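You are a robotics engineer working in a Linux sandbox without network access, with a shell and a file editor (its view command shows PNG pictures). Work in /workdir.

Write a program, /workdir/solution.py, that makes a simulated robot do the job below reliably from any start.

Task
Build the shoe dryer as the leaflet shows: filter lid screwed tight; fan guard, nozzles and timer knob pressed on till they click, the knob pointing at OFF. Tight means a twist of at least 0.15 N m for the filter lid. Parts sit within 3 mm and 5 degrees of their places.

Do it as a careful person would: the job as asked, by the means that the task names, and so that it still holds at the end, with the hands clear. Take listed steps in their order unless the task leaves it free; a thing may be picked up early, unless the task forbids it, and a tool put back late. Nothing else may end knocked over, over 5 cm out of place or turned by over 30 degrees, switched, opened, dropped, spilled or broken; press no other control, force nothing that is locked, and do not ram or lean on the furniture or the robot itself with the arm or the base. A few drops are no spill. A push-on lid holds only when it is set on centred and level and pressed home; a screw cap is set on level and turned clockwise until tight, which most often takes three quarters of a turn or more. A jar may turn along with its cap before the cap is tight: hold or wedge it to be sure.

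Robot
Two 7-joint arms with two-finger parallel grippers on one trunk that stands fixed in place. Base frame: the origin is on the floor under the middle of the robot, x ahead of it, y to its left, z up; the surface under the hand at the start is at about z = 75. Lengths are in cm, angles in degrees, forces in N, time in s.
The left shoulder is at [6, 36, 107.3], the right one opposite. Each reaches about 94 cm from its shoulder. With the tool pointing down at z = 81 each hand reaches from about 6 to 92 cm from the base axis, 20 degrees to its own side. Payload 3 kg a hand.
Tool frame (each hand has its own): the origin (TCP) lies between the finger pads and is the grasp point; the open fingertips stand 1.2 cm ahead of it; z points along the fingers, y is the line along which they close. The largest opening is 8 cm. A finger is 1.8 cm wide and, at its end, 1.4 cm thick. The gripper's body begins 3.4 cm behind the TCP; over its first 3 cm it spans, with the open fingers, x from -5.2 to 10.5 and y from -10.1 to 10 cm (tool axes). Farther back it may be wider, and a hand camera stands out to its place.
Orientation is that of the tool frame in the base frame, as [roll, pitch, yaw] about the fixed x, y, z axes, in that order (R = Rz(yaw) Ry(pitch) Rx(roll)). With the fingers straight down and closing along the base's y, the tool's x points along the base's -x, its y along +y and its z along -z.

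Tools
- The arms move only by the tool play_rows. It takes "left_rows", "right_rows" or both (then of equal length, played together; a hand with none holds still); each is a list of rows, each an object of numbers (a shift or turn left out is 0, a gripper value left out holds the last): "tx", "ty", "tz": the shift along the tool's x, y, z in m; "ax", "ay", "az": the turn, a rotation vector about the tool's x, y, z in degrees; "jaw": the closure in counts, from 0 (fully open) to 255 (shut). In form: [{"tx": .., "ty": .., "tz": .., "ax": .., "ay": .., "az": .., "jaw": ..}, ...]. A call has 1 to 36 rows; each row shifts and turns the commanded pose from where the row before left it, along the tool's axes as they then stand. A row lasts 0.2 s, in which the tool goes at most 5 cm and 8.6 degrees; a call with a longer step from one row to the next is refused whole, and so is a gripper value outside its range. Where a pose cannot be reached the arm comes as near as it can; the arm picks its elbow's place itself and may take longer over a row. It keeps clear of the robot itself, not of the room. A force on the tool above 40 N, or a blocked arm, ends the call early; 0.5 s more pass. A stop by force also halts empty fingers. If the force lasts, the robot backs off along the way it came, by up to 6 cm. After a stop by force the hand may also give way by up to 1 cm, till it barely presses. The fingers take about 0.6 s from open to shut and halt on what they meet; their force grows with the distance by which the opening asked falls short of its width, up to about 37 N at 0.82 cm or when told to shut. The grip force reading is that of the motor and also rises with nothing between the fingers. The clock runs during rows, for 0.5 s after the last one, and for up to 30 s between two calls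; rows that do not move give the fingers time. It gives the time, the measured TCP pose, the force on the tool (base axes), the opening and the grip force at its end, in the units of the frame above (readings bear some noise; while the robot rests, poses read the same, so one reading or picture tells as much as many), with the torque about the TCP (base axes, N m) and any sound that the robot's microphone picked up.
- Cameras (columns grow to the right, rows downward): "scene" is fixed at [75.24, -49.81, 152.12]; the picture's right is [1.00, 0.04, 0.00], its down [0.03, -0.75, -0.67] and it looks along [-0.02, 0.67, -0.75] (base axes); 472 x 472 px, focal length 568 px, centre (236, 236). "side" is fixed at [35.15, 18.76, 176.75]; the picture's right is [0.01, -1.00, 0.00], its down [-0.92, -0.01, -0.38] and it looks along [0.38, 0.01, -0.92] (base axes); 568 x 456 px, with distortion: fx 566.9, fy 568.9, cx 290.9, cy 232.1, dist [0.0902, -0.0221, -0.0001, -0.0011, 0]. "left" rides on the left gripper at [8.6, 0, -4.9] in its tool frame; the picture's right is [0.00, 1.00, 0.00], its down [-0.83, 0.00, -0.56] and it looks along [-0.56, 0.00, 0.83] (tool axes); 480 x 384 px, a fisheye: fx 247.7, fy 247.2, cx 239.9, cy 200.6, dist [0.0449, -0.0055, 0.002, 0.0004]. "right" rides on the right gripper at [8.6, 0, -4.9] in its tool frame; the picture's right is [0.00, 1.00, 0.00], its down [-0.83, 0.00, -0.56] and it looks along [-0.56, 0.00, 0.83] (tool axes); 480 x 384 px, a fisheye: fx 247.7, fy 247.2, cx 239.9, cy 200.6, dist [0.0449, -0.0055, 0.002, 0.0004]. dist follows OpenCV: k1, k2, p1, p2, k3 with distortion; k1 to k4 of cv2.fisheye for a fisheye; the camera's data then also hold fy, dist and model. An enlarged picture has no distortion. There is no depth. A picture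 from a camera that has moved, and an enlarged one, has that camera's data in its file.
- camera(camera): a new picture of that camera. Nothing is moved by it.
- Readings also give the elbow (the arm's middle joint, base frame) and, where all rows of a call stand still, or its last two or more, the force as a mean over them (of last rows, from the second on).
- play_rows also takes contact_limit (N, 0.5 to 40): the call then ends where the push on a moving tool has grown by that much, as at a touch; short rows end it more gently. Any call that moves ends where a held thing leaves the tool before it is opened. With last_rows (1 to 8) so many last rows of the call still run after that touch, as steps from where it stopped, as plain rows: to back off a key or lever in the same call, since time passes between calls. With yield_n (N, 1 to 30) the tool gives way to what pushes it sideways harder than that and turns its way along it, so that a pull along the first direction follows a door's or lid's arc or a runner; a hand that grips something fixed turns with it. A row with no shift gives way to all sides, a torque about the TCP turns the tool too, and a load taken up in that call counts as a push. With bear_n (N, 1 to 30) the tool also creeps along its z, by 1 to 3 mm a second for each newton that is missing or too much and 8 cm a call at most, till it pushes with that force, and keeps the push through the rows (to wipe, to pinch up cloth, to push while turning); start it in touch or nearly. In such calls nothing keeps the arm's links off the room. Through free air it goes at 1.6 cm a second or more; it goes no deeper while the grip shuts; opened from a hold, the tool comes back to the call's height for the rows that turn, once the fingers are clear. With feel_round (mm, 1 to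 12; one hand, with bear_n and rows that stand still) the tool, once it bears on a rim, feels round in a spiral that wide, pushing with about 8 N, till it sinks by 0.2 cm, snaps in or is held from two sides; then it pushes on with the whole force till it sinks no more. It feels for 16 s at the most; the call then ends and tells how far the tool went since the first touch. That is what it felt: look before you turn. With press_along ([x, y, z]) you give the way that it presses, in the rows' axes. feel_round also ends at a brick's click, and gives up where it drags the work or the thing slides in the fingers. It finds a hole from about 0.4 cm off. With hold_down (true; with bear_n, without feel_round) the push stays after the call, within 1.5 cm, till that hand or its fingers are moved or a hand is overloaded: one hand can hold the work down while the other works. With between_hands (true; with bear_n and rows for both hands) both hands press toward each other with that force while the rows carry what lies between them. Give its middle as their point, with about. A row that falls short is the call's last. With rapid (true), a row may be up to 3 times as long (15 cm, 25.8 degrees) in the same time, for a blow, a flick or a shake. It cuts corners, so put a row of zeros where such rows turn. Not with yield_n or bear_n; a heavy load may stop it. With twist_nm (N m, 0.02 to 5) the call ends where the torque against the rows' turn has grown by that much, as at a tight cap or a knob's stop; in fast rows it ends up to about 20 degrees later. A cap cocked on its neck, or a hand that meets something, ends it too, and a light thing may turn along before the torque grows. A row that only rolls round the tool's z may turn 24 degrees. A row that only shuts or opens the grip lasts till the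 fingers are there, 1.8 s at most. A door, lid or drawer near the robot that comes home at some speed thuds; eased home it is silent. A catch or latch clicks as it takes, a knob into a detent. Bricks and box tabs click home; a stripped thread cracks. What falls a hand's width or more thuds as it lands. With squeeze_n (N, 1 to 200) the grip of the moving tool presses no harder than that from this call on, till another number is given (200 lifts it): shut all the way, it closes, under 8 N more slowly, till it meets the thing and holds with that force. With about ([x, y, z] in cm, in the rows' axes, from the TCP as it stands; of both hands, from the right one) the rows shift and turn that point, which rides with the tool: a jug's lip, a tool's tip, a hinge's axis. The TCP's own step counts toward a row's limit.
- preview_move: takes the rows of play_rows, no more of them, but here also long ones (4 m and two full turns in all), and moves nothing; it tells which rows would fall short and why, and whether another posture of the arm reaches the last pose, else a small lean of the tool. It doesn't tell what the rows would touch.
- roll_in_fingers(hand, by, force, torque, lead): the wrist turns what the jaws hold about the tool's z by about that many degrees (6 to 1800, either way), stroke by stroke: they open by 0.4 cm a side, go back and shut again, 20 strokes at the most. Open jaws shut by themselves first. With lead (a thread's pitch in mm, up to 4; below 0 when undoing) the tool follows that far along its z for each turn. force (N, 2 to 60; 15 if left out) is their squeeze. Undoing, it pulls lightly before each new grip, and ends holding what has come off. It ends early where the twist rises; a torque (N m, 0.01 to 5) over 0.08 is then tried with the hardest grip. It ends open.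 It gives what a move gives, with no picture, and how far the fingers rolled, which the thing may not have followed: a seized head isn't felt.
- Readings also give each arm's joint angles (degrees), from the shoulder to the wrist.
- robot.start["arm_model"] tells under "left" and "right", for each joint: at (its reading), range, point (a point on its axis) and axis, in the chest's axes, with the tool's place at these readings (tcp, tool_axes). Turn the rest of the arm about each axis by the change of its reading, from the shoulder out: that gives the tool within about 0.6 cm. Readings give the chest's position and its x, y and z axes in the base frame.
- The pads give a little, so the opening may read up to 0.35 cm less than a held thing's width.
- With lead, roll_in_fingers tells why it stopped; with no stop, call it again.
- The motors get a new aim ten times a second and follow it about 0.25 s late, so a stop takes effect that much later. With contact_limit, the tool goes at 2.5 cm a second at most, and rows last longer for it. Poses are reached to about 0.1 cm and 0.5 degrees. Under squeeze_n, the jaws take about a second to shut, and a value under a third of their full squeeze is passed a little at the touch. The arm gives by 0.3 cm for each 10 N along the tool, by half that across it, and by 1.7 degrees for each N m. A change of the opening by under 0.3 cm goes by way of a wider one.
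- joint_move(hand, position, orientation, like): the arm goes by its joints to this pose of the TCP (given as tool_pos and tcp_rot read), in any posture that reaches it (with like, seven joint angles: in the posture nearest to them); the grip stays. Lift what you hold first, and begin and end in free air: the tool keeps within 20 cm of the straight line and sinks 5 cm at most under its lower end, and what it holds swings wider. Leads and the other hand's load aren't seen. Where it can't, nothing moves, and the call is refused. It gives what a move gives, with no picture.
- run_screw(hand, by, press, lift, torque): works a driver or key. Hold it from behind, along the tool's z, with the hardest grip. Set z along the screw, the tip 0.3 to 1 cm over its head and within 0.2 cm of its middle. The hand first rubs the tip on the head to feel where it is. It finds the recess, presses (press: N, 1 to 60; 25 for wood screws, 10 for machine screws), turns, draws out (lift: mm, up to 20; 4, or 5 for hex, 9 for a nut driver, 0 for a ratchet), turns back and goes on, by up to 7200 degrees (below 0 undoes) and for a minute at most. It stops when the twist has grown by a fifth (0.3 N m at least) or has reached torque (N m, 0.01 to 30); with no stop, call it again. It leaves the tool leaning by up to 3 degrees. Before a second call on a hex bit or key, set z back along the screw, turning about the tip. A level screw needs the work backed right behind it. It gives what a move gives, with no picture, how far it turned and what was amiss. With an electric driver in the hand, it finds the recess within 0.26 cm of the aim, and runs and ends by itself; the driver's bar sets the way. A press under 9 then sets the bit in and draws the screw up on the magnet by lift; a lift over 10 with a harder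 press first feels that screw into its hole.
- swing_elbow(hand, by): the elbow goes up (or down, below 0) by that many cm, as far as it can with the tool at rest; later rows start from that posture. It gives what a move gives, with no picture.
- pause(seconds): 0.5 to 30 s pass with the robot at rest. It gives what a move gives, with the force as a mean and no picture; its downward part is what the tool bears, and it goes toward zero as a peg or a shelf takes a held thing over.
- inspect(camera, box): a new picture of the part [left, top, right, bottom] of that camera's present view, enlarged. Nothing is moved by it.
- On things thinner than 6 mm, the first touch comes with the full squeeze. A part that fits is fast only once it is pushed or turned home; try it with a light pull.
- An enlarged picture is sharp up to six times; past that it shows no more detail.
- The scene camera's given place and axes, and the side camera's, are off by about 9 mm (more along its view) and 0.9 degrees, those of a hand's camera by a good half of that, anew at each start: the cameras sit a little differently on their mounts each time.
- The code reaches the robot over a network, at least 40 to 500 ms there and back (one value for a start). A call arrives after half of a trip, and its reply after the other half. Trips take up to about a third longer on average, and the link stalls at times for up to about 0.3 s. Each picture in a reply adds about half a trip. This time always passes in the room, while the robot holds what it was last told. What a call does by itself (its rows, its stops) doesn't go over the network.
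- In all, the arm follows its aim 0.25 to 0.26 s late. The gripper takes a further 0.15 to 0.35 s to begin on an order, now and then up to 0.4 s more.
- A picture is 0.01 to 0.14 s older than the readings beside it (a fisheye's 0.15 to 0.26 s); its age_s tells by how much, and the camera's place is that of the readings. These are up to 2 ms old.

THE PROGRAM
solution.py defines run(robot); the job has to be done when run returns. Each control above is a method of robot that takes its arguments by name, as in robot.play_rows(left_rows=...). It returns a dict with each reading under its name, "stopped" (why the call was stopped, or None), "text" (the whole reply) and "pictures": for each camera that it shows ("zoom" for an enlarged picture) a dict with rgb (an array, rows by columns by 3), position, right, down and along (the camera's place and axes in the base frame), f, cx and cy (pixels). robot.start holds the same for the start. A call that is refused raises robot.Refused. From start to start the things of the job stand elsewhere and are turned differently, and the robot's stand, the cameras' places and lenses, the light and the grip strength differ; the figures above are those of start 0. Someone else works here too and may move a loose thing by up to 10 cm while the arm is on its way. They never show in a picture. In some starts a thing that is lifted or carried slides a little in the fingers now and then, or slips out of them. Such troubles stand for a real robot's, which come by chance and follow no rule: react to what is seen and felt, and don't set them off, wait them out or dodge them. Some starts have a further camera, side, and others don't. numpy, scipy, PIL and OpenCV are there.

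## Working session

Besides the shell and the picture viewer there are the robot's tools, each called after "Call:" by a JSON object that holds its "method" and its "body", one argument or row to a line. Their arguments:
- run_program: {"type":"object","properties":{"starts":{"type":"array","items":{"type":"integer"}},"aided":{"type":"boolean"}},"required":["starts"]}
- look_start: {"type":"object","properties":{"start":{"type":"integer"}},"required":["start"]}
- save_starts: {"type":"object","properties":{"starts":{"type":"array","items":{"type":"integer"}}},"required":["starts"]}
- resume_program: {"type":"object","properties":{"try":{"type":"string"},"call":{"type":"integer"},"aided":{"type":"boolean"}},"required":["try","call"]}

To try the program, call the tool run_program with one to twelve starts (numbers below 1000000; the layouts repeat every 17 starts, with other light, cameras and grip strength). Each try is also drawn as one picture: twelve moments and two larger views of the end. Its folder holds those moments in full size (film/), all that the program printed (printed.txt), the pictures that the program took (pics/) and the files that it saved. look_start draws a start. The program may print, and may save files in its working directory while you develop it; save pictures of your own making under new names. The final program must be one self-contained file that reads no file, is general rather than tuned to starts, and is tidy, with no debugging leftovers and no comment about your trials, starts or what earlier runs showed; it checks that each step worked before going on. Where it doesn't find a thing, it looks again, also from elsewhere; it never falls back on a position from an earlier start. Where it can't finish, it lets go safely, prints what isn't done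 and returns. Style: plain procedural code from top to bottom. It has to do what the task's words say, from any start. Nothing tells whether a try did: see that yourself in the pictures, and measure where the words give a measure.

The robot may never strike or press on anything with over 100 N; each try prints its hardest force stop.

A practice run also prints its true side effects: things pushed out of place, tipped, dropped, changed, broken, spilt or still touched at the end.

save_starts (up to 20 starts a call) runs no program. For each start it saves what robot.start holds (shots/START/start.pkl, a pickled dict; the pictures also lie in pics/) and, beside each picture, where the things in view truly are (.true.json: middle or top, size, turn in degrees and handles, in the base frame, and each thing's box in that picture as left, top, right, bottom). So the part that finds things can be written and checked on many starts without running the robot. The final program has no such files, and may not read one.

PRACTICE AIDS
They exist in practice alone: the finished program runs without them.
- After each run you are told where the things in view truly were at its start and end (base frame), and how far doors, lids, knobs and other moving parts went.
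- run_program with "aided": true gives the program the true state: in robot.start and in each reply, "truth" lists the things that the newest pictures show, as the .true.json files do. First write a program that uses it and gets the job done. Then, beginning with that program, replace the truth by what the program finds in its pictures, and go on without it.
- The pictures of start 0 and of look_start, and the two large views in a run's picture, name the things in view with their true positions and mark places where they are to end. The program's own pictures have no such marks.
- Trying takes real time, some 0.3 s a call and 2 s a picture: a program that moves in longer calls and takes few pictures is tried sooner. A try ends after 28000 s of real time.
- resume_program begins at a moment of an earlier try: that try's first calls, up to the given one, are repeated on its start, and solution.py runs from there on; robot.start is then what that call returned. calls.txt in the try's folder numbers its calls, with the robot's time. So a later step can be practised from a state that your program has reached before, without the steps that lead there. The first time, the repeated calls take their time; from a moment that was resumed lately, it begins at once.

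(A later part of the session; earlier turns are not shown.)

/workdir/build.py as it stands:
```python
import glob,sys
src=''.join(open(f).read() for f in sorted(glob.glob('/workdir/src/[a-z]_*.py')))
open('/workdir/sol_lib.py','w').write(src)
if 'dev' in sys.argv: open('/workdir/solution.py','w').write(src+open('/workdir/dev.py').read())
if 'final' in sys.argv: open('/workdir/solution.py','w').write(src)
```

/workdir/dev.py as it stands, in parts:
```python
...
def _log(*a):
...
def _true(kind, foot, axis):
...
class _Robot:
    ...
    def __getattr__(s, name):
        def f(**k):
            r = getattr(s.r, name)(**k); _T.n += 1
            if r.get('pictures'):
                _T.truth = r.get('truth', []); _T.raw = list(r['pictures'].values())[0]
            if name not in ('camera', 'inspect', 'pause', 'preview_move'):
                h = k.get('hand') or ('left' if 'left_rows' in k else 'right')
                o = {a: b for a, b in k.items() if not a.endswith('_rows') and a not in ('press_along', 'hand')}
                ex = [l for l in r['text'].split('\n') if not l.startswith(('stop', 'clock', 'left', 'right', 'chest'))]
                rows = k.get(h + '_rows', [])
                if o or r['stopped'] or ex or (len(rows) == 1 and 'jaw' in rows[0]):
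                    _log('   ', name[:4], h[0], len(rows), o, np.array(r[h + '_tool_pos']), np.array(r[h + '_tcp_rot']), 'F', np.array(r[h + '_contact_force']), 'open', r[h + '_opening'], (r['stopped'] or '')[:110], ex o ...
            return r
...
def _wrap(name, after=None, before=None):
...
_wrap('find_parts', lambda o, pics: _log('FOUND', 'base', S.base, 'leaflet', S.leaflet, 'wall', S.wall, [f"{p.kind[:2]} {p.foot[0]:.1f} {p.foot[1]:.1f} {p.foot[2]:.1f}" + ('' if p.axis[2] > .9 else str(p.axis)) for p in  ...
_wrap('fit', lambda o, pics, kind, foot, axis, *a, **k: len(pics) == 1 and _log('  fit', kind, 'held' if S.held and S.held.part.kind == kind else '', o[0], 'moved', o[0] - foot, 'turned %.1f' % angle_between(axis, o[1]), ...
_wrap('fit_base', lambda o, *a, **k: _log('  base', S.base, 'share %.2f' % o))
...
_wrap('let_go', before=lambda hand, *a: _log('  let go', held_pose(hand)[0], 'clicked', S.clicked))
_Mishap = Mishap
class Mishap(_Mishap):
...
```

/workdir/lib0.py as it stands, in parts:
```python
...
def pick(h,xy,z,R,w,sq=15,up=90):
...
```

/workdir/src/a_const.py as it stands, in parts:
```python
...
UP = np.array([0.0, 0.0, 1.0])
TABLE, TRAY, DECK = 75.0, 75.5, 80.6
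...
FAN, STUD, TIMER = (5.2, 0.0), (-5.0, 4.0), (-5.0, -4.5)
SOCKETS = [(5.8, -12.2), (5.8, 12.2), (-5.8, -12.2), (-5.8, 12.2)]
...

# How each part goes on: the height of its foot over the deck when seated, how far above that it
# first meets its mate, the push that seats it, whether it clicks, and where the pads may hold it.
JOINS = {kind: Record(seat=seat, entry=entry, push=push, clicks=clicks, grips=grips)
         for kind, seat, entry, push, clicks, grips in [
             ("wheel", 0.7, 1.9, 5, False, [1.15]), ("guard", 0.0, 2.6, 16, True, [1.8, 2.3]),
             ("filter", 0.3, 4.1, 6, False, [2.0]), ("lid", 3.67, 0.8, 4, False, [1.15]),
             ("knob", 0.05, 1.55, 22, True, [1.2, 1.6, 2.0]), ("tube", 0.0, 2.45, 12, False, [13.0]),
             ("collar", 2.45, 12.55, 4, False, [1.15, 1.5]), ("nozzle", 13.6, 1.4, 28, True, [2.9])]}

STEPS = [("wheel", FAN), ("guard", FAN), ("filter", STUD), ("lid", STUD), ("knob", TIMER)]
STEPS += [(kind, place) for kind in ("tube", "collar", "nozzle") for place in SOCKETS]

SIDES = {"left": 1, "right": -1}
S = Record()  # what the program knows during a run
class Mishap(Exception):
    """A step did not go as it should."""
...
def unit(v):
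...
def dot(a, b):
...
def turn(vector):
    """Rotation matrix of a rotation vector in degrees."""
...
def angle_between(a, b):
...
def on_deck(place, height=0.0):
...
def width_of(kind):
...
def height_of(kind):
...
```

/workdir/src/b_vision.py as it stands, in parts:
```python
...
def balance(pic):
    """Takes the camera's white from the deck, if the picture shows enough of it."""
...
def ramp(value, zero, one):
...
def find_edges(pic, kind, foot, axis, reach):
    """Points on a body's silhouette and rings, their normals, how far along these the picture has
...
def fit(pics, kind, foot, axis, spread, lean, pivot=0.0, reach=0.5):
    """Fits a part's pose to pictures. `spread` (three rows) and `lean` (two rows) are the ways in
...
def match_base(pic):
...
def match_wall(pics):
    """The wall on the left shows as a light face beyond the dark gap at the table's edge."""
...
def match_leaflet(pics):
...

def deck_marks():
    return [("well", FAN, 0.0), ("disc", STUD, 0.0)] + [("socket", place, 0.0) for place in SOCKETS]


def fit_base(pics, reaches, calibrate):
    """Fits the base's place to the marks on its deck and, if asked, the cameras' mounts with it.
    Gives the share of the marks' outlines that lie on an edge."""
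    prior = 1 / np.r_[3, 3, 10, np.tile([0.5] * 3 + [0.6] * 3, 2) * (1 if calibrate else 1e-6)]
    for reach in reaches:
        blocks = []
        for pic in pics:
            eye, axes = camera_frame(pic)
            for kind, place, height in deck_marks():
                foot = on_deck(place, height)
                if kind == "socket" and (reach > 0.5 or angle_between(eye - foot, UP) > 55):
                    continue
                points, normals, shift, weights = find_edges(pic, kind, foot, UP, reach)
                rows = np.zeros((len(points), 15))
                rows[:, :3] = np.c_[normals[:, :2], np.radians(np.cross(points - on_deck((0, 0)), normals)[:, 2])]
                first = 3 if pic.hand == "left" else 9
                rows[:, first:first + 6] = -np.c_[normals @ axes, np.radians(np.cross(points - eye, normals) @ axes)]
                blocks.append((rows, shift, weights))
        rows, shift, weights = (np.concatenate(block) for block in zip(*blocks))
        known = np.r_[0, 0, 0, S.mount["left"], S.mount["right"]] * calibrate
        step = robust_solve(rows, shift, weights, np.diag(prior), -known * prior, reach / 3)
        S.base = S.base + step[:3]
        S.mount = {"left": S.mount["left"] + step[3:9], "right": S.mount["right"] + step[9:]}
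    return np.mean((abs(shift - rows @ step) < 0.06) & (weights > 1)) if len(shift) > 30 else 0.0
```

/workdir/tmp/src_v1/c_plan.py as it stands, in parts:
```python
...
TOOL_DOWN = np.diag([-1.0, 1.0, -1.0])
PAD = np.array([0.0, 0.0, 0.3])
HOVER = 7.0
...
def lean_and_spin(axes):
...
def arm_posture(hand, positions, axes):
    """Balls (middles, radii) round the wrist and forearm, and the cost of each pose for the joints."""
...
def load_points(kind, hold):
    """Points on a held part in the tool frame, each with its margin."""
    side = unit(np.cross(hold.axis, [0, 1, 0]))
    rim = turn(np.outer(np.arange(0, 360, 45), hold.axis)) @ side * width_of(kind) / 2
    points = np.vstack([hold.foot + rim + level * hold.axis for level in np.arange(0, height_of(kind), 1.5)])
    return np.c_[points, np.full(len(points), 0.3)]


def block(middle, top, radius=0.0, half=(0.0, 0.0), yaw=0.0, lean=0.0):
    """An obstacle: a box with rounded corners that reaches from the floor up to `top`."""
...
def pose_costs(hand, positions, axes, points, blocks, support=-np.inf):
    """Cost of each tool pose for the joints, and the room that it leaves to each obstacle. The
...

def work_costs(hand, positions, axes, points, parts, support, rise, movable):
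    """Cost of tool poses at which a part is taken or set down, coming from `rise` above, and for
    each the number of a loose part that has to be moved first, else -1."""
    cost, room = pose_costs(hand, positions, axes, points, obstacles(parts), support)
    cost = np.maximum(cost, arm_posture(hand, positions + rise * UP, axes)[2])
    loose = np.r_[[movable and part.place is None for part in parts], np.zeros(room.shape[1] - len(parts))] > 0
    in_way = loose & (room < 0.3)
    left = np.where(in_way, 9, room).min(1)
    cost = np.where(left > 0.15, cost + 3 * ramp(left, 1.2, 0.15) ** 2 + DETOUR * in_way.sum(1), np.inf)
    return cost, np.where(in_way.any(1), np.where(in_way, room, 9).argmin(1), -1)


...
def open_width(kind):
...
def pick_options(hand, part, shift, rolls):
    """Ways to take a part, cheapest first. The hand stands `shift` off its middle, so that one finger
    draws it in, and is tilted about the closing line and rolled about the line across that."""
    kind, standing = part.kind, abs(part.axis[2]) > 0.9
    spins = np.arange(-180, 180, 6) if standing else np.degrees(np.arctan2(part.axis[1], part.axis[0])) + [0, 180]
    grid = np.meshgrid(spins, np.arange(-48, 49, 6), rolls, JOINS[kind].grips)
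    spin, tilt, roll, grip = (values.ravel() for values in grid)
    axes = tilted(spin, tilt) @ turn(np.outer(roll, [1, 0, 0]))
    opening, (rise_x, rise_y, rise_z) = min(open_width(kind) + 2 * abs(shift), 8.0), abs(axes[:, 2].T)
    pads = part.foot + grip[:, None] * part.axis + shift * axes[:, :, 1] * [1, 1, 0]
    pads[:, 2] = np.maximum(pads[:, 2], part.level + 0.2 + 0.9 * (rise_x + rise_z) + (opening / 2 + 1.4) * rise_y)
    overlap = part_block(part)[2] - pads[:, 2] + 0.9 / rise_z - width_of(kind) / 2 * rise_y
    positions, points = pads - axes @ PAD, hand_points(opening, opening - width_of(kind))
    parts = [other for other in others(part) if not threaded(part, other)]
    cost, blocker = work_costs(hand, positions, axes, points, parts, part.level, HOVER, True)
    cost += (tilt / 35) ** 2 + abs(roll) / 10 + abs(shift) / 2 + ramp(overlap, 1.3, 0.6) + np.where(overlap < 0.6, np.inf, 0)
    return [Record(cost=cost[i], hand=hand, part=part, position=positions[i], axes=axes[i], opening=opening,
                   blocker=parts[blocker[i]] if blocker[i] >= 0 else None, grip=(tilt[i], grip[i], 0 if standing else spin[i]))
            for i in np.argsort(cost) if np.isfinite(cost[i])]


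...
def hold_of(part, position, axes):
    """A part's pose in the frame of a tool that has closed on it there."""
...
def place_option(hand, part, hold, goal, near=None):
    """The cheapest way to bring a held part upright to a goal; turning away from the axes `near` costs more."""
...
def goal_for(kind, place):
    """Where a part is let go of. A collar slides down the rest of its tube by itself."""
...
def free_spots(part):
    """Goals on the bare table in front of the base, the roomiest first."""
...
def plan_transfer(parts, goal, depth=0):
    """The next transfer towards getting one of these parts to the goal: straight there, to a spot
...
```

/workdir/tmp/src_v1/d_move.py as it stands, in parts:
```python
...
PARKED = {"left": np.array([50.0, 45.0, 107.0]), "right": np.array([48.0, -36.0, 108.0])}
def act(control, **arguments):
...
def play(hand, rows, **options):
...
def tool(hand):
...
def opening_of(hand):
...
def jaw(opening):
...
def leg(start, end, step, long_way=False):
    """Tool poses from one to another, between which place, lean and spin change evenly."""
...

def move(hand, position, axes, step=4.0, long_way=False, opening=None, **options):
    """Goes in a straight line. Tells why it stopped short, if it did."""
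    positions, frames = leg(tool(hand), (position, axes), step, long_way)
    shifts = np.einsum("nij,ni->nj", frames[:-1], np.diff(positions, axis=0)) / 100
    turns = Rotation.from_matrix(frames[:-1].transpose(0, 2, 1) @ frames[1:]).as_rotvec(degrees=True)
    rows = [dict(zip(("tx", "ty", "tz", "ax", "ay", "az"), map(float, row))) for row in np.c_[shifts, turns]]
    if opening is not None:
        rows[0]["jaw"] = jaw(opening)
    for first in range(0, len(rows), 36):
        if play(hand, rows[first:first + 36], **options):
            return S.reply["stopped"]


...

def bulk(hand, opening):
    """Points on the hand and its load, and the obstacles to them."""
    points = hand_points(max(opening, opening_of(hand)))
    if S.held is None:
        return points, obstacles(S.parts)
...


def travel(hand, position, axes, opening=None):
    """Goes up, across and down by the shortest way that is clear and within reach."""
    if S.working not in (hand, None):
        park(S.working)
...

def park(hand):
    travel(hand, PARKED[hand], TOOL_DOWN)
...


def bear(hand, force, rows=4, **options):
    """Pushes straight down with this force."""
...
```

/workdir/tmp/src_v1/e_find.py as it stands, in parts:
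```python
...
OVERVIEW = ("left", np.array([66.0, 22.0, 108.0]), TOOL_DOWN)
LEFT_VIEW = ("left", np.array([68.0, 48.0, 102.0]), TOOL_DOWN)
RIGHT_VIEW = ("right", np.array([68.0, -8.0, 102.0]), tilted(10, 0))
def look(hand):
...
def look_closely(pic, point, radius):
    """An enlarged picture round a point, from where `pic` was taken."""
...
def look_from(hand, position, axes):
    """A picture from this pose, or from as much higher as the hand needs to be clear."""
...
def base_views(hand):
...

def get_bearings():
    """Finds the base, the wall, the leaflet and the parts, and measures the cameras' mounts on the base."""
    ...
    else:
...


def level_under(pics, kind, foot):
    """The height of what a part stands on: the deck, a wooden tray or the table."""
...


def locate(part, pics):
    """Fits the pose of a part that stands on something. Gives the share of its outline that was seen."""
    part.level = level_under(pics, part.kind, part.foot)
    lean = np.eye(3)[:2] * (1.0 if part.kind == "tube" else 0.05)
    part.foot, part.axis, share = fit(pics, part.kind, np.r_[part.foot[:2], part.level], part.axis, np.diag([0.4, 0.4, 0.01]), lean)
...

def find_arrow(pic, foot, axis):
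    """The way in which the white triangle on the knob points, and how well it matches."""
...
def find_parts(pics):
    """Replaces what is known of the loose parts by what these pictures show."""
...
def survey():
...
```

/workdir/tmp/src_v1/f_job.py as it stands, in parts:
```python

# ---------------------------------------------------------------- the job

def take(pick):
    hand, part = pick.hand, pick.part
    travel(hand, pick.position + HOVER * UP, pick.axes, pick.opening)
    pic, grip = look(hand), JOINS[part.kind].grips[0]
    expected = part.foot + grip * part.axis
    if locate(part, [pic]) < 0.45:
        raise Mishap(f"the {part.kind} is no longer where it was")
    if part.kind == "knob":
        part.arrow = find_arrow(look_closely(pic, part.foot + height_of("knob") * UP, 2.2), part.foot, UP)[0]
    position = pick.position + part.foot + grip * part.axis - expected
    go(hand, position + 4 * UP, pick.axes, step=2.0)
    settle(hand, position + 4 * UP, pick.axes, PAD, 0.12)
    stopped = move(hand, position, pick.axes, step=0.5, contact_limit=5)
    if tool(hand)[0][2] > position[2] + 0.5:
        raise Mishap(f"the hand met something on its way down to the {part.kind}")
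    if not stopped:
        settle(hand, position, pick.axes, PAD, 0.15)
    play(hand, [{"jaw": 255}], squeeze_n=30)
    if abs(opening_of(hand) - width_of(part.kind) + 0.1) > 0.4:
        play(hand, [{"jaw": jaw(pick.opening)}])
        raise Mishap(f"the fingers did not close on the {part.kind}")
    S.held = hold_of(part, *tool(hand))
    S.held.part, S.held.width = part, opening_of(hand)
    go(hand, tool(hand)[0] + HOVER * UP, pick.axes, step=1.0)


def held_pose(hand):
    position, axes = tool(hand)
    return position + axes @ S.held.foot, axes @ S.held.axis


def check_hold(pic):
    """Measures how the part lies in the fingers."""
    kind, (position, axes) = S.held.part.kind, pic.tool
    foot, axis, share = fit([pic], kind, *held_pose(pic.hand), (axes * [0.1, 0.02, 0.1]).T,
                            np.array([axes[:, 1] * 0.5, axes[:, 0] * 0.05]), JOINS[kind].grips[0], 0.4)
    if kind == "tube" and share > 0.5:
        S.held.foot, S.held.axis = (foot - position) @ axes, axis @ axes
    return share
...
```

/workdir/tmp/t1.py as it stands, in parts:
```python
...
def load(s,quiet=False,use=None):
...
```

```bash
cd /workdir && python3 - <<'EOF'
def sub(f,a,b,n=1):
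    s=open(f).read(); assert a in s,(f,a[:60]); open(f,'w').write(s.replace(a,b,n))
def between(f,a,b,new):
    s=open(f).read(); i=s.index(a); j=s.index(b,i) if b else len(s); open(f,'w').write(s[:i]+new+s[j:])
A,B,C,D,E='src/a_const.py','src/b_vision.py','src/c_plan.py','src/d_move.py','src/e_find.py'

between(A,'# How each part goes on','STEPS =','''# How each part goes on: the height of its foot over the deck when seated, how far above that it
# first meets its mate, the push that seats it, whether it clicks, where the pads may hold it, and
# the least share of its outline that shows once it is in place.
JOINS = {kind: Record(seat=seat, entry=entry, push=push, clicks=clicks, grips=grips, shows=shows)
         for kind, seat, entry, push, clicks, grips, shows in [
             ("wheel", 0.7, 1.9, 5, False, [1.15], 0.35), ("guard", 0.0, 2.6, 16, True, [1.8, 2.3], 0.5),
             ("filter", 0.3, 4.1, 6, False, [2.0], 0.5), ("lid", 3.67, 0.8, 4, False, [1.15], 0.5),
             ("knob", 0.05, 1.55, 22, True, [1.2, 1.6, 2.0], 0.5), ("tube", 0.0, 2.45, 12, False, [13.0], 0.5),
             ("collar", 2.45, 12.55, 4, False, [1.15, 1.5], 0.2), ("nozzle", 13.6, 1.4, 28, True, [2.9], 0.5)]}
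LID_TRAVEL = 0.35

''')

between(B,'def deck_marks','def fit_base','''def deck_marks():
    """What shows at each place of the deck, as (kind, foot): the bare mark, or the part over it."""
    marks = {FAN: "well", STUD: "disc", **{place: "socket" for place in SOCKETS}}
    marks = {place: (kind, on_deck(place)) for place, kind in marks.items()}
    for part in sorted(S.parts, key=lambda part: part.foot[2]):
        if part.place is not None and part.kind in ("guard", "filter", "lid", "knob", "tube"):
            marks[part.place] = part.kind, on_deck(part.place, part.foot[2] - DECK)
    return list(marks.values())


def base_in_place(pic):
    """Whether at least one of the deck's marks shows where it should."""
    edges = [find_edges(pic, kind, foot, UP, 0.3) for kind, foot in deck_marks()]
    return any(((abs(shift) < 0.14) & (weights > 1)).sum() > 0.6 * (len(shift) + 4) for _, _, shift, weights in edges)


''')
sub(B,'''            for kind, place, height in deck_marks():
                foot = on_deck(place, height)
''','''            for kind, foot in deck_marks():
''')

sub(C,"for level in np.arange(0, height_of(kind), 1.5)])","for level in np.arange(-1.5, height_of(kind), 1.5)])")
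sub(C,'"""Points on a held part in the tool frame, each with its margin."""','"""Points on a held part in the tool frame, each with its margin, and room for it to slide down."""')
sub(C,"    cost = np.maximum(cost, arm_posture(hand, positions + rise * UP, axes)[2])\n",
"""    for lift in (rise, np.maximum(rise, 101 - positions[:, 2:])):
        cost = np.maximum(cost, arm_posture(hand, positions + lift * UP, axes)[2])
""")
sub(C,"    cost += (tilt / 35) ** 2","""    for failed in S.failed:
        cost += 1.5 * (failed.hand == hand) * (np.linalg.norm(positions - failed.position, axis=1) < 2) * ramp(angle_between(axes[:, :, 0], failed.axes[:, 0]), 40, 0)
    cost += (tilt / 35) ** 2""")

between(D,'def move(','def bulk(','''def move(hand, position, axes, step=4.0, opening=None, **options):
    """Goes in a straight line. Tells why it stopped short, if it did."""
    positions, frames = leg(tool(hand), (position, axes), step)
    shifts = np.einsum("nij,ni->nj", frames[:-1], np.diff(positions, axis=0)) / 100
    turns = Rotation.from_matrix(frames[:-1].transpose(0, 2, 1) @ frames[1:]).as_rotvec(degrees=True)
    rows = [dict(zip(("tx", "ty", "tz", "ax", "ay", "az"), map(float, row))) for row in np.c_[shifts, turns]]
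    if opening is not None:
        rows[0]["jaw"] = jaw(opening)
    for first in range(0, len(rows), 36):
        stopped = play(hand, rows[first:first + 36], **options)
        if S.held and opening_of(hand) < S.held.width - 0.6:
            raise Mishap(f"the {S.held.part.kind} slipped out")
        if stopped:
            return stopped


def go(hand, position, axes, **options):
    """A move that must get there."""
    stopped = move(hand, position, axes, **options)
    if stopped or np.linalg.norm(tool(hand)[0] - position) > 2.5:
        raise Mishap(f"the {hand} arm did not get there: {stopped}")


def shift_by(hand, way, limit):
    """A slow move that ends at a touch. Tells why it stopped short, if it did."""
    position, axes = tool(hand)
    return move(hand, position + way, axes, step=0.45, contact_limit=limit)


def steer(hand, position, axes, point, away, stages, tolerance):
    """Nears a pose from the side `away`, each stage that far from it, and makes up for the arm's errors
    at a point of the tool frame. Stages after the second are only run as needed. Tells of a touch."""
    for i, distance in enumerate(stages):
        now, frame = tool(hand)
        error = position + axes @ point + distance * away - now - frame @ point
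        aside, twist = error - dot(error, away) * away, Rotation.from_matrix(axes @ frame.T).as_rotvec(degrees=True)
        if i > 1 and np.linalg.norm(aside) < tolerance and np.linalg.norm(twist) < 0.9:
            break
        gain = 1.0 if i < 2 else 0.7
        aim = turn(gain * twist) @ frame
        if move(hand, now + (frame - aim) @ point + error - (1 - gain) * aside, aim, step=0.45, contact_limit=4):
            return True
    return False


''')
between(D,'def travel(','def park(','''def route(hand, start, end, points, blocks):
    """Tool poses on the shortest way up, across and down that is clear and within reach."""
    room = pose_costs(hand, *map(np.array, zip(start, end)), points, blocks)[1]
    needed = np.where(room < -5, 2.0, room).clip(None, 2.0).min(0) - 0.2
    routes = []
    for rise in (0, 3, 6, 10, 14, 18, 22, 27):
        for pull in (0, 5, 12, 24):
            first, last = [(np.r_[p[:2] + pull * unit([45, 15] - p[:2]), max(start[0][2], end[0][2]) + rise], frame)
                           for p, frame in (start, end)]
            for long_way in (False, True):
                stages = [(start, first, False), (first, last, long_way), (last, end, False)]
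                routes.append([leg(a, b, 2.0, way) for a, b, way in stages if a is first or np.linalg.norm(a[0] - b[0]) > 0.5])
    best, fewest = None, 3
    for legs in sorted(routes, key=lambda legs: sum(len(positions) for positions, _ in legs)):
        faults = (pose_costs(hand, *map(np.concatenate, zip(*legs)), points, blocks)[1] < needed).any(1).sum()
        if faults < fewest:
            best, fewest = legs, faults
        if faults == 0:
            break
    if best is None:
        raise Mishap(f"no clear way for the {hand} arm")
    return [(positions[i], frames[i]) for positions, frames in best
            for i in np.linspace(0, len(positions) - 1, len(positions) // 14 + 2).astype(int)[1:]]


def raise_elbow(hand):
    """The room for the arm is reckoned with the elbow right over the line from shoulder to wrist."""
    position, axes = tool(hand)
    wrist = arm_posture(hand, position[None], axes[None])[0][0, 0]
    if abs(dot(S.reply[hand + "_elbow"] - S.shoulder[hand], unit(np.cross(wrist - S.shoulder[hand], UP)))) > 6:
        act("swing_elbow", hand=hand, by=15)


def travel(hand, position, axes, opening=None):
    """Goes anywhere, with the other arm out of the way."""
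    if S.working not in (hand, None):
        park(S.working)
    S.working = hand
    for pose in route(hand, tool(hand), (position, axes), *bulk(hand, opening or 0)):
        go(hand, *pose, opening=opening)
        raise_elbow(hand)


''')

between(E,'def get_bearings','def level_under','''def find_base():
    """Finds the base's place to a few millimetres. Gives the picture."""
    for shift in ((0, 0, 0), (-6, -10, 4), (-6, 12, 4), (8, 0, 0)):
        pic = look_from(OVERVIEW[0], OVERVIEW[1] + shift, OVERVIEW[2])
        base, match = match_base(pic)
        if match > 0.5:
            S.base = base
            balance(pic)
            return pic
    raise Mishap("the base is not in sight")


def get_bearings():
    """Finds the base, the wall, the leaflet and the parts, and measures the cameras' mounts on the base."""
    pics = [find_base()]
    S.leaflet = match_leaflet(pics)[0]
    pics += [look_from(*view) for view in base_views("left") + [LEFT_VIEW, RIGHT_VIEW] + base_views("right")]
    if fit_base(pics[:3] + pics[5:], (1.2, 0.8, 0.45, 0.3, 0.2, 0.12, 0.1), True) < 0.6:
        raise Mishap("the base's marks do not fit the pictures")
    S.leaflet = match_leaflet(pics[:5])[0]
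    wall, match = match_wall(pics[3:4])
    S.wall = wall[1] if match > 0.6 else S.wall
    S.fixtures = []
    find_parts(pics)
    tubes = [part.foot for part in S.parts if part.kind == "tube" and part.level == TRAY]
    for foot in tubes:
        mate = min(tubes, key=lambda other: abs(np.linalg.norm(other - foot) - 6.2)) - foot
        if 5 < np.linalg.norm(mate) < 7.5:
            S.fixtures.append(block(foot + mate / 2, TRAY + 2.8, 0, (5.5, 2.3), np.degrees(np.arctan2(mate[1], mate[0]))))
        else:
            S.fixtures.append(block(foot, TRAY + 2.8, 3.0))


''')
between(E,'''    lean = np.eye(3)[:2] * (1.0 if''','def find_arrow','''    found = fit(pics, part.kind, np.r_[part.foot[:2], part.level], UP, np.diag([0.4, 0.4, 0.001]), np.eye(3)[:2] * 0.001)
    part.foot = found.foot
    return found.share


''')
open('src/f_job.py','w').write('''

# ---------------------------------------------------------------- the job

def held_pose(hand):
    position, axes = tool(hand)
    return position + axes @ S.held.foot, axes @ S.held.axis


def read_arrow(pic, foot, axis):
    return find_arrow(look_closely(pic, foot + height_of("knob") * axis, 2.2), foot, axis)


def take(pick):
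    hand, part = pick.hand, pick.part
    travel(hand, pick.position + HOVER * UP, pick.axes, pick.opening)
    pic, expected = look(hand), part.foot
    if locate(part, [pic]) < 0.45:
        raise Mishap(f"the {part.kind} is no longer where it was")
    if part.kind == "knob":
        part.arrow = read_arrow(pic, part.foot, UP)[0]
    position = pick.position + part.foot - expected
    steer(hand, position, pick.axes, PAD, UP, (3.0, 0.05, 0, 0, 0), 0.12)
    if tool(hand)[0][2] > position[2] + 0.6:
        raise Mishap(f"the hand met something on its way down to the {part.kind}")
    play(hand, [{"jaw": 255}], squeeze_n=200)
    if abs(opening_of(hand) - width_of(part.kind) + 0.1) > 0.4:
        play(hand, [{"jaw": jaw(pick.opening)}])
        raise Mishap(f"the fingers did not close on the {part.kind}")
    S.held = hold_of(part, *tool(hand))
    S.held.part, S.held.width = part, opening_of(hand)
    go(hand, tool(hand)[0] + HOVER * UP, pick.axes, step=1.0)


def check_hold(pic):
    """Measures how far the part has slid down, and perhaps turned, between the fingers. Gives the
    share of its outline that was seen."""
    kind, (position, axes) = S.held.part.kind, pic.tool
    foot, axis = held_pose(pic.hand)
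    pivot, slides = dot(position + axes @ PAD - foot, axis), np.arange(0, min(height_of(kind), 3.4), 0.55)
    across, closing = unit(np.cross(axes[:, 1], UP)), axes[:, 1]
    slid = [fit([pic], kind, foot - slide * UP, axis, np.array([across * 0.001, closing * 0.001, UP * 0.3]),
                np.array([closing, across]) * 0.001, pivot, 0.4) for slide in slides]
    turned = [fit([pic], kind, foot + pivot * (axis - tipped) - slide * UP, tipped,
                  np.array([across * 0.2, closing * 0.001, UP * 0.3]), np.array([closing * 3, across * 0.001]), pivot, 0.4)
              for slide in slides for tipped in turn(np.outer([-16, -7, 0, 7, 16], closing)) @ axis]
    slid, turned = (max(fits, key=lambda found: found.support) for fits in (slid, turned))
    best = turned if turned.support > 1.25 * slid.support + 25 else slid
    if best.share > 0.45:
        S.held.foot, S.held.axis = (best.foot - position) @ axes, best.axis @ axes
        if kind == "knob":
            arrow, match = read_arrow(pic, best.foot, best.axis)
            S.held.arrow = arrow @ axes if match > 0.8 else S.held.arrow
    return best.share


def carry(hand, goal):
    """Brings the held part over a goal and looks at it. Gives the tool's pose at the goal."""
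    part = S.held.part
    pose = place_option(hand, part, S.held, goal)
    if np.isfinite(pose.cost):
        aside = unit(pose.axes[:, 0] * [1, 1, 0]) * (2.5 if part.kind == "tube" else 0)
        travel(hand, pose.position + goal.rise * UP + aside, pose.axes)
        pic = look(hand)
        if check_hold(pic) < 0.45 and goal.place is not None:
            raise Mishap(f"the {part.kind} lies askew in the fingers")
        if goal.place is not None and S.trusting and not base_in_place(pic):
            S.trusting = False
            raise Mishap("the base seems to have moved")
        pose = place_option(hand, part, S.held, goal, pose.axes)
    if not np.isfinite(pose.cost):
        raise Mishap(f"the {part.kind} cannot be set down as it is held")
    return pose


def let_go(hand):
    """Opens the fingers and lifts the hand. Gives a picture of the part."""
    part = S.held.part
    part.foot, part.axis = held_pose(hand)
    S.held = None
    play(hand, [{"jaw": jaw(open_width(part.kind))}])
    position, axes = tool(hand)
    go(hand, position + HOVER * UP, axes, step=1.5)
    return look(hand)


def put_aside(hand, spot):
    part, pose = S.held.part, carry(hand, spot)
    if not steer(hand, pose.position, pose.axes, S.held.foot, UP, (1.5, 0.8), 0.3):
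        shift_by(hand, -2 * UP, 2.5)
    pic = let_go(hand)
    part.axis = UP
    if locate(part, [pic]) < 0.45:
        raise Mishap(f"the {part.kind} did not stay where it was put")
    if part.kind == "knob":
        part.arrow = read_arrow(pic, part.foot, UP)[0]


def above_seat(hand, goal):
    return held_pose(hand)[0][2] - goal.foot[2]


def engage(hand, goal, pose):
    """Leads the held part into or over its mate. Where it lands on the rim, it tries a little aside."""
    for aside in [(0, 0), (0.2, 0), (-0.2, 0), (0, 0.2), (0, -0.2), (0.4, 0), (-0.4, 0)]:
        mouth = pose.position + goal.entry * UP + (pose.axes[:, :2] @ aside) * [1, 1, 0]
        touch = steer(hand, mouth, pose.axes, S.held.foot, UP, (1.1, 0.6, 0.45, 0.35, 0.25, 0.2), 0.05)
        if touch or shift_by(hand, -above_seat(hand, goal) * UP, 4):
            bear(hand, 5, yield_n=2)
        if above_seat(hand, goal) < goal.entry - 0.4:
            return
        shift_by(hand, 1.2 * UP, 8)
    raise Mishap(f"the {S.held.part.kind} did not find its way on")


def press_home(hand, goal):
    kind = S.held.part.kind
    join = JOINS[kind]
    for force in (min(join.push, 8), join.push, join.push, join.push + 4, join.push + 7):
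        if above_seat(hand, goal) > 0.9:
            shift_by(hand, -above_seat(hand, goal) * UP, 4)
        bear(hand, force, yield_n=3)
        if above_seat(hand, goal) < 0.4 and (S.clicked if join.clicks else S.reply[hand + "_contact_force"][2] > 2.5):
            return
    raise Mishap(f"the {kind} did not go home")


def screw_tight(hand):
    """Turns the lid till the twist rises. If that comes early, the lid is cocked and is undone."""
    start = tool(hand)[0][2]
    for _ in range(3):
        if "twist" in (act("roll_in_fingers", hand=hand, by=1800, force=20, torque=0.25, lead=1.25) or ""):
            if start - tool(hand)[0][2] > LID_TRAVEL / 2:
                return
            break
    act("roll_in_fingers", hand=hand, by=-1800, force=20, lead=-1.25)
    raise Mishap("the lid did not get tight")


def fit_on(hand, goal):
    part, pose = S.held.part, carry(hand, goal)
    join, S.clicked = JOINS[part.kind], False
    engage(hand, goal, pose)
    if part.kind != "collar":
        press_home(hand, goal)
    if part.kind == "lid":
        screw_tight(hand)
    pic = let_go(hand)
    seat = on_deck(goal.place, join.seat - LID_TRAVEL * (part.kind == "lid"))
    found = fit([pic], part.kind, seat, UP, np.diag([0.1, 0.1, 0.1]), np.eye(3)[:2] * 0.001)
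    if found.share < join.shows or np.linalg.norm(found.foot - seat) > 0.5:
        raise Mishap(f"the {part.kind} is not in its place")
    part.foot, part.axis, part.level, part.place = seat, UP, seat[2], goal.place
    if part.kind == "knob":
        part.arrow = read_arrow(pic, found.foot, UP)[0]


def withdraw():
    """Gets the working hand up and empty, whatever it was doing."""
    hand = S.working
    if hand is None:
        return
    if S.held and abs(opening_of(hand) - S.held.width) > 0.6:
        S.held = None
    if shift_by(hand, min(HOVER, 110 - tool(hand)[0][2]) * UP, 15) and S.held:
        let_go(hand)
    if S.held:
        put_aside(hand, min(free_spots(S.held.part), key=lambda spot: place_option(hand, S.held.part, S.held, spot).cost))


def install(kind, place):
    troubled, S.trusting, S.failed = False, True, []
    for _ in range(14):
        try:
            if troubled:
                withdraw()
                survey()
            troubled = False
            goal, parts = goal_for(kind, place), [part for part in S.parts if part.kind == kind and part.place is None]
            if not parts:
                raise Mishap(f"no {kind} is in sight")
            plan = plan_transfer(parts, goal)
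            S.failed.append(plan.pick)
            take(plan.pick)
            if plan.goal is goal:
                return fit_on(plan.pick.hand, goal)
            put_aside(plan.pick.hand, plan.goal)
        except Mishap as mishap:
            print(f"Trying again, as {mishap}.")
            troubled = True
    raise Mishap(f"the {kind} could not be fitted")


def run(robot):
    S.robot, S.reply, S.held, S.working, S.clicked, S.failed = robot, robot.start, None, "right", False, []
    S.shoulder = {hand: np.add(robot.start["arm_model"][hand]["point"][0], robot.start["chest position"]) for hand in SIDES}
    S.mount = {hand: np.zeros(6) for hand in SIDES}
    S.white = {hand: np.float32(170) for hand in SIDES}
    S.base, S.leaflet, S.wall, S.parts = None, np.array([88.0, 22.0, 0.0]), 63.0, []
    S.fixtures = [block((70, 20), TRAY + height_of("tube"), 0, (99, 99))]
    try:
        get_bearings()
        for kind, place in STEPS:
            install(kind, place)
        park(S.working)
    except Mishap as mishap:
        print(f"Not done: {mishap}.")
''')
s=open('dev.py').read()
s=s.replace("""o[0], 'moved', o[0] - foot, 'turned %.1f' % angle_between(axis, o[1]), 'share %.2f' % o[2], _true(kind, *o[:2])))""","""o.foot, 'moved', o.foot - foot, 'turned %.1f' % angle_between(axis, o.axis), 'share %.2f' % o.share, _true(kind, o.foot, o.axis)))""")
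s=s.replace("len(pics) == 1 and _log('  fit', kind, 'held' if S.held and S.held.part.kind == kind else '',","len(pics) == 1 and not (S.held and S.held.part.kind == kind) and _log('  fit', kind,")
s+=''
s=s.replace("_Mishap = Mishap","""_wrap('check_hold', lambda o, pic: _log('  hold', S.held.part.kind, 'changed', S.held.foot - _T.foot, 'turned %.1f' % angle_between(S.held.axis, _T.axis), 'share %.2f' % o, _true(S.held.part.kind, *held_pose(pic.hand))), lambda pic: vars(_T).update(foot=S.held.foot, axis=S.held.axis))
_wrap('steer', lambda o, hand, p, R, point, away, stages, tol: _log('  steered', 'touch' if o else '', 'calls', _T.n - _T.n0, 'err', tool(hand)[0] + tool(hand)[1] @ point - p - R @ point), lambda *a: vars(_T).update(n0=_T.n))
_wrap('engage', lambda o, hand, goal, pose: _log('  engaged', held_pose(hand)[0] - goal.foot))
_wrap('press_home', lambda o, hand, goal: _log('  home', held_pose(hand)[0] - goal.foot))
_Mishap = Mishap""")
s=s.replace("""                if o or r['stopped'] or ex or (len(rows) == 1 and 'jaw' in rows[0]):""","""                if name == 'swing_elbow': o['elbow'] = r[h + '_elbow']
                if set(o) - {'contact_limit'} or r['stopped'] or ex or (len(rows) == 1 and set(rows[0]) == {'jaw'}):""")
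open('dev.py','w').write(s)
EOF
python3 build.py dev && python3 -c "import ast;ast.parse(open('solution.py').read())" && cat > tmp/dry.py <<'EOF'
# kinematic dry run of planner and routes over the layouts
from ld import *
import json
def layout(s):
    st=pickle.load(open(f'/workdir/shots/{s}/start.pkl','rb')); th=json.load(open(f'/workdir/shots/{s}/pics/000_scene.true.json'))['things']
    import t13; t13.layout(s); S.failed=[]; S.held=None; S.working=None
def way(hand,end,opening):
    S.reply={hand+'_opening':opening}
    if S.working not in (hand,None):
        o=S.working; S.working=None; way(o,(PARKED[o],TOOL_DOWN),opening); S.reply={hand+'_opening':opening}
    S.working=hand
    r=route(hand,POSE[hand],end,*bulk(hand,opening)); POSE[hand]=end; return len(r)
def desc(pl):
    pk=pl.pick; l,sp=lean_and_spin(pk.axes); return f"{pk.part.kind[:2]}{'>'if pl.goal.place is None else ''} {pk.hand[0]}{sp:.0f}/{pk.grip[0]:.0f}:{pl.cost:.1f}"
POSE={}
if __name__=='__main__':
  for s in map(int,sys.argv[1:]):
    layout(s); t0=time.time(); out=[]; POSE.update({h:(PARKED[h],TOOL_DOWN) for h in SIDES})
    for kind,place in STEPS:
        for k in range(6):
            g=goal_for(kind,place)
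            try:
                pl=plan_transfer([p for p in S.parts if p.kind==kind and p.place is None],g); pk=pl.pick; p=pk.part; out.append(desc(pl))
                way(pk.hand,(pk.position+HOVER*UP,pk.axes),pk.opening)
                S.held=hold_of(p,pk.position,pk.axes); S.held.part=p
                o=place_option(pk.hand,p,S.held,pl.goal)
                way(pk.hand,(o.position+pl.goal.rise*UP+unit(o.axes[:,0]*[1,1,0])*2.5*(p.kind=='tube'),o.axes),width_of(p.kind))
                p.arrow=o.axes@S.held.arrow; POSE[pk.hand]=(o.position+HOVER*UP,o.axes); S.held=None
            except Mishap as e: out.append('!!'+str(e)); S.held=None; S.failed.append(pk); continue
            p.foot=pl.goal.foot; p.level=p.foot[2]
            if pl.goal is g:
                p.place=place; p.foot=on_deck(place,JOINS[kind].seat); break
    print(s,'|'.join(o for o in out if '>' in o or '!' in o or float(o.split(':')[1])>3),round(time.time()-t0),flush=True)
EOF
cd tmp && export OMP_NUM_THREADS=1 && (python3 dry.py 0 1 2 3 4 5 6 7 8 > o1.txt 2>&1 & python3 dry.py 9 10 11 12 13 14 15 16 > o2.txt 2>&1; wait; cat o1.txt o2.txt)
```

```text
0 li> r48/0:0.4|tu> r168/-30:1.4|tu> r12/24:0.9|kn> r-110/-42:6.9|no> r48/-6:0.0|co> r-78/-18:1.4 16
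1 co> r138/-18:1.3|tu> r156/-30:1.3|kn> r65/30:5.6|tu> r12/18:0.6|no> r60/-6:0.1|co> r90/12:1.1 17
2 kn> l150/-24:3.8 13
3 kn l79/-6:4.3|!!no clear way for the left arm|no> l-54/-30:0.9 14
4 kn l139/-12:5.5|co l-132/-18:3.4 8
5 kn l-114/0:3.2 13
6 tu> r156/-30:1.2|co> r132/-18:0.8|kn r60/30:3.8|no> r42/-6:0.0|co l-156/-36:4.4 12
7 tu> r48/12:0.4|kn> r66/12:1.2 18
8 li> r42/0:0.4|tu> r162/-30:1.4|co> r138/-12:1.0|kn> r53/30:7.1|tu> r12/24:0.8|no> l48/-12:0.2 18
9 tu> r42/12:0.4|kn r42/18:3.3|no> l48/-12:0.2 11
10 kn l-57/30:6.3|no> l-54/-6:0.1|co l-132/-30:4.0 8
11 kn> r140/-24:4.2 14
12 kn r-40/24:4.1 10
13 tu> r42/12:0.6|no> l114/6:1.3 10
14 kn l146/-36:8.8|tu l-42/42:3.3 9
15 kn l140/-18:4.2|no> l42/-12:0.1 10
16 no> l-48/-30:1.4 8
```

```bash
cd /workdir && python3 - <<'EOF'
def sub(f,a,b,n=1):
    s=open(f).read(); assert a in s,(f,a[:60]); open(f,'w').write(s.replace(a,b,n))
C,D='src/c_plan.py','src/d_move.py'
sub(C,"""    for lift in (rise, np.maximum(rise, 101 - positions[:, 2:])):
        cost = np.maximum(cost, arm_posture(hand, positions + lift * UP, axes)[2])
""","""    for above in (positions + rise * UP, aloft(positions, 101, 5)):
        cost = np.maximum(cost, arm_posture(hand, above, axes)[2])
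""")
sub(C,"def work_costs(",'''def aloft(positions, height, pull):
    """Positions raised to a height and drawn towards the table's front middle."""
    inward = unit(([45, 15, 0] - positions) * [1, 1, 0])
    return positions + pull * inward + (height - positions[..., 2:]) * UP


def work_costs(''')
sub(D,"""[(np.r_[p[:2] + pull * unit([45, 15] - p[:2]), max(start[0][2], end[0][2]) + rise], frame)
                           for p, frame in (start, end)]""","""[(aloft(p, max(start[0][2], end[0][2]) + rise, pull), frame) for p, frame in (start, end)]""")
EOF
python3 build.py dev; cd tmp; cat > t24.py <<'EOF'
from dry import *
import dry, sol_lib as L
r0=L.route
def r(hand,start,end,points,blocks):
    try: return r0(hand,start,end,points,blocks)
    except Mishap:
        print('FAIL',start[0],lean_and_spin(start[1]),end[0],lean_and_spin(end[1]))
        for lw in (0,1):
            P=leg((aloft(start[0],101,5),start[1]),(aloft(end[0],101,5),end[1]),4,lw); c,room=pose_costs(hand,*P,points,blocks); print(c,room.min(1))
        raise
dry.route=r
sys.argv=['',3,0]
exec(open('dry.py').read().split("POSE={}")[1].replace("if __name__=='__main__':","if 1:"))
EOF
OMP_NUM_THREADS=1 python3 t24.py
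```

```text
3 kn l79/-6:4.2|no> l-54/-30:0.9 15
0 tu> r168/-30:1.3|tu> r12/24:0.8|kn> r-110/-42:6.9|no> r48/-6:0.0|co> r-78/-12:1.1 16
```

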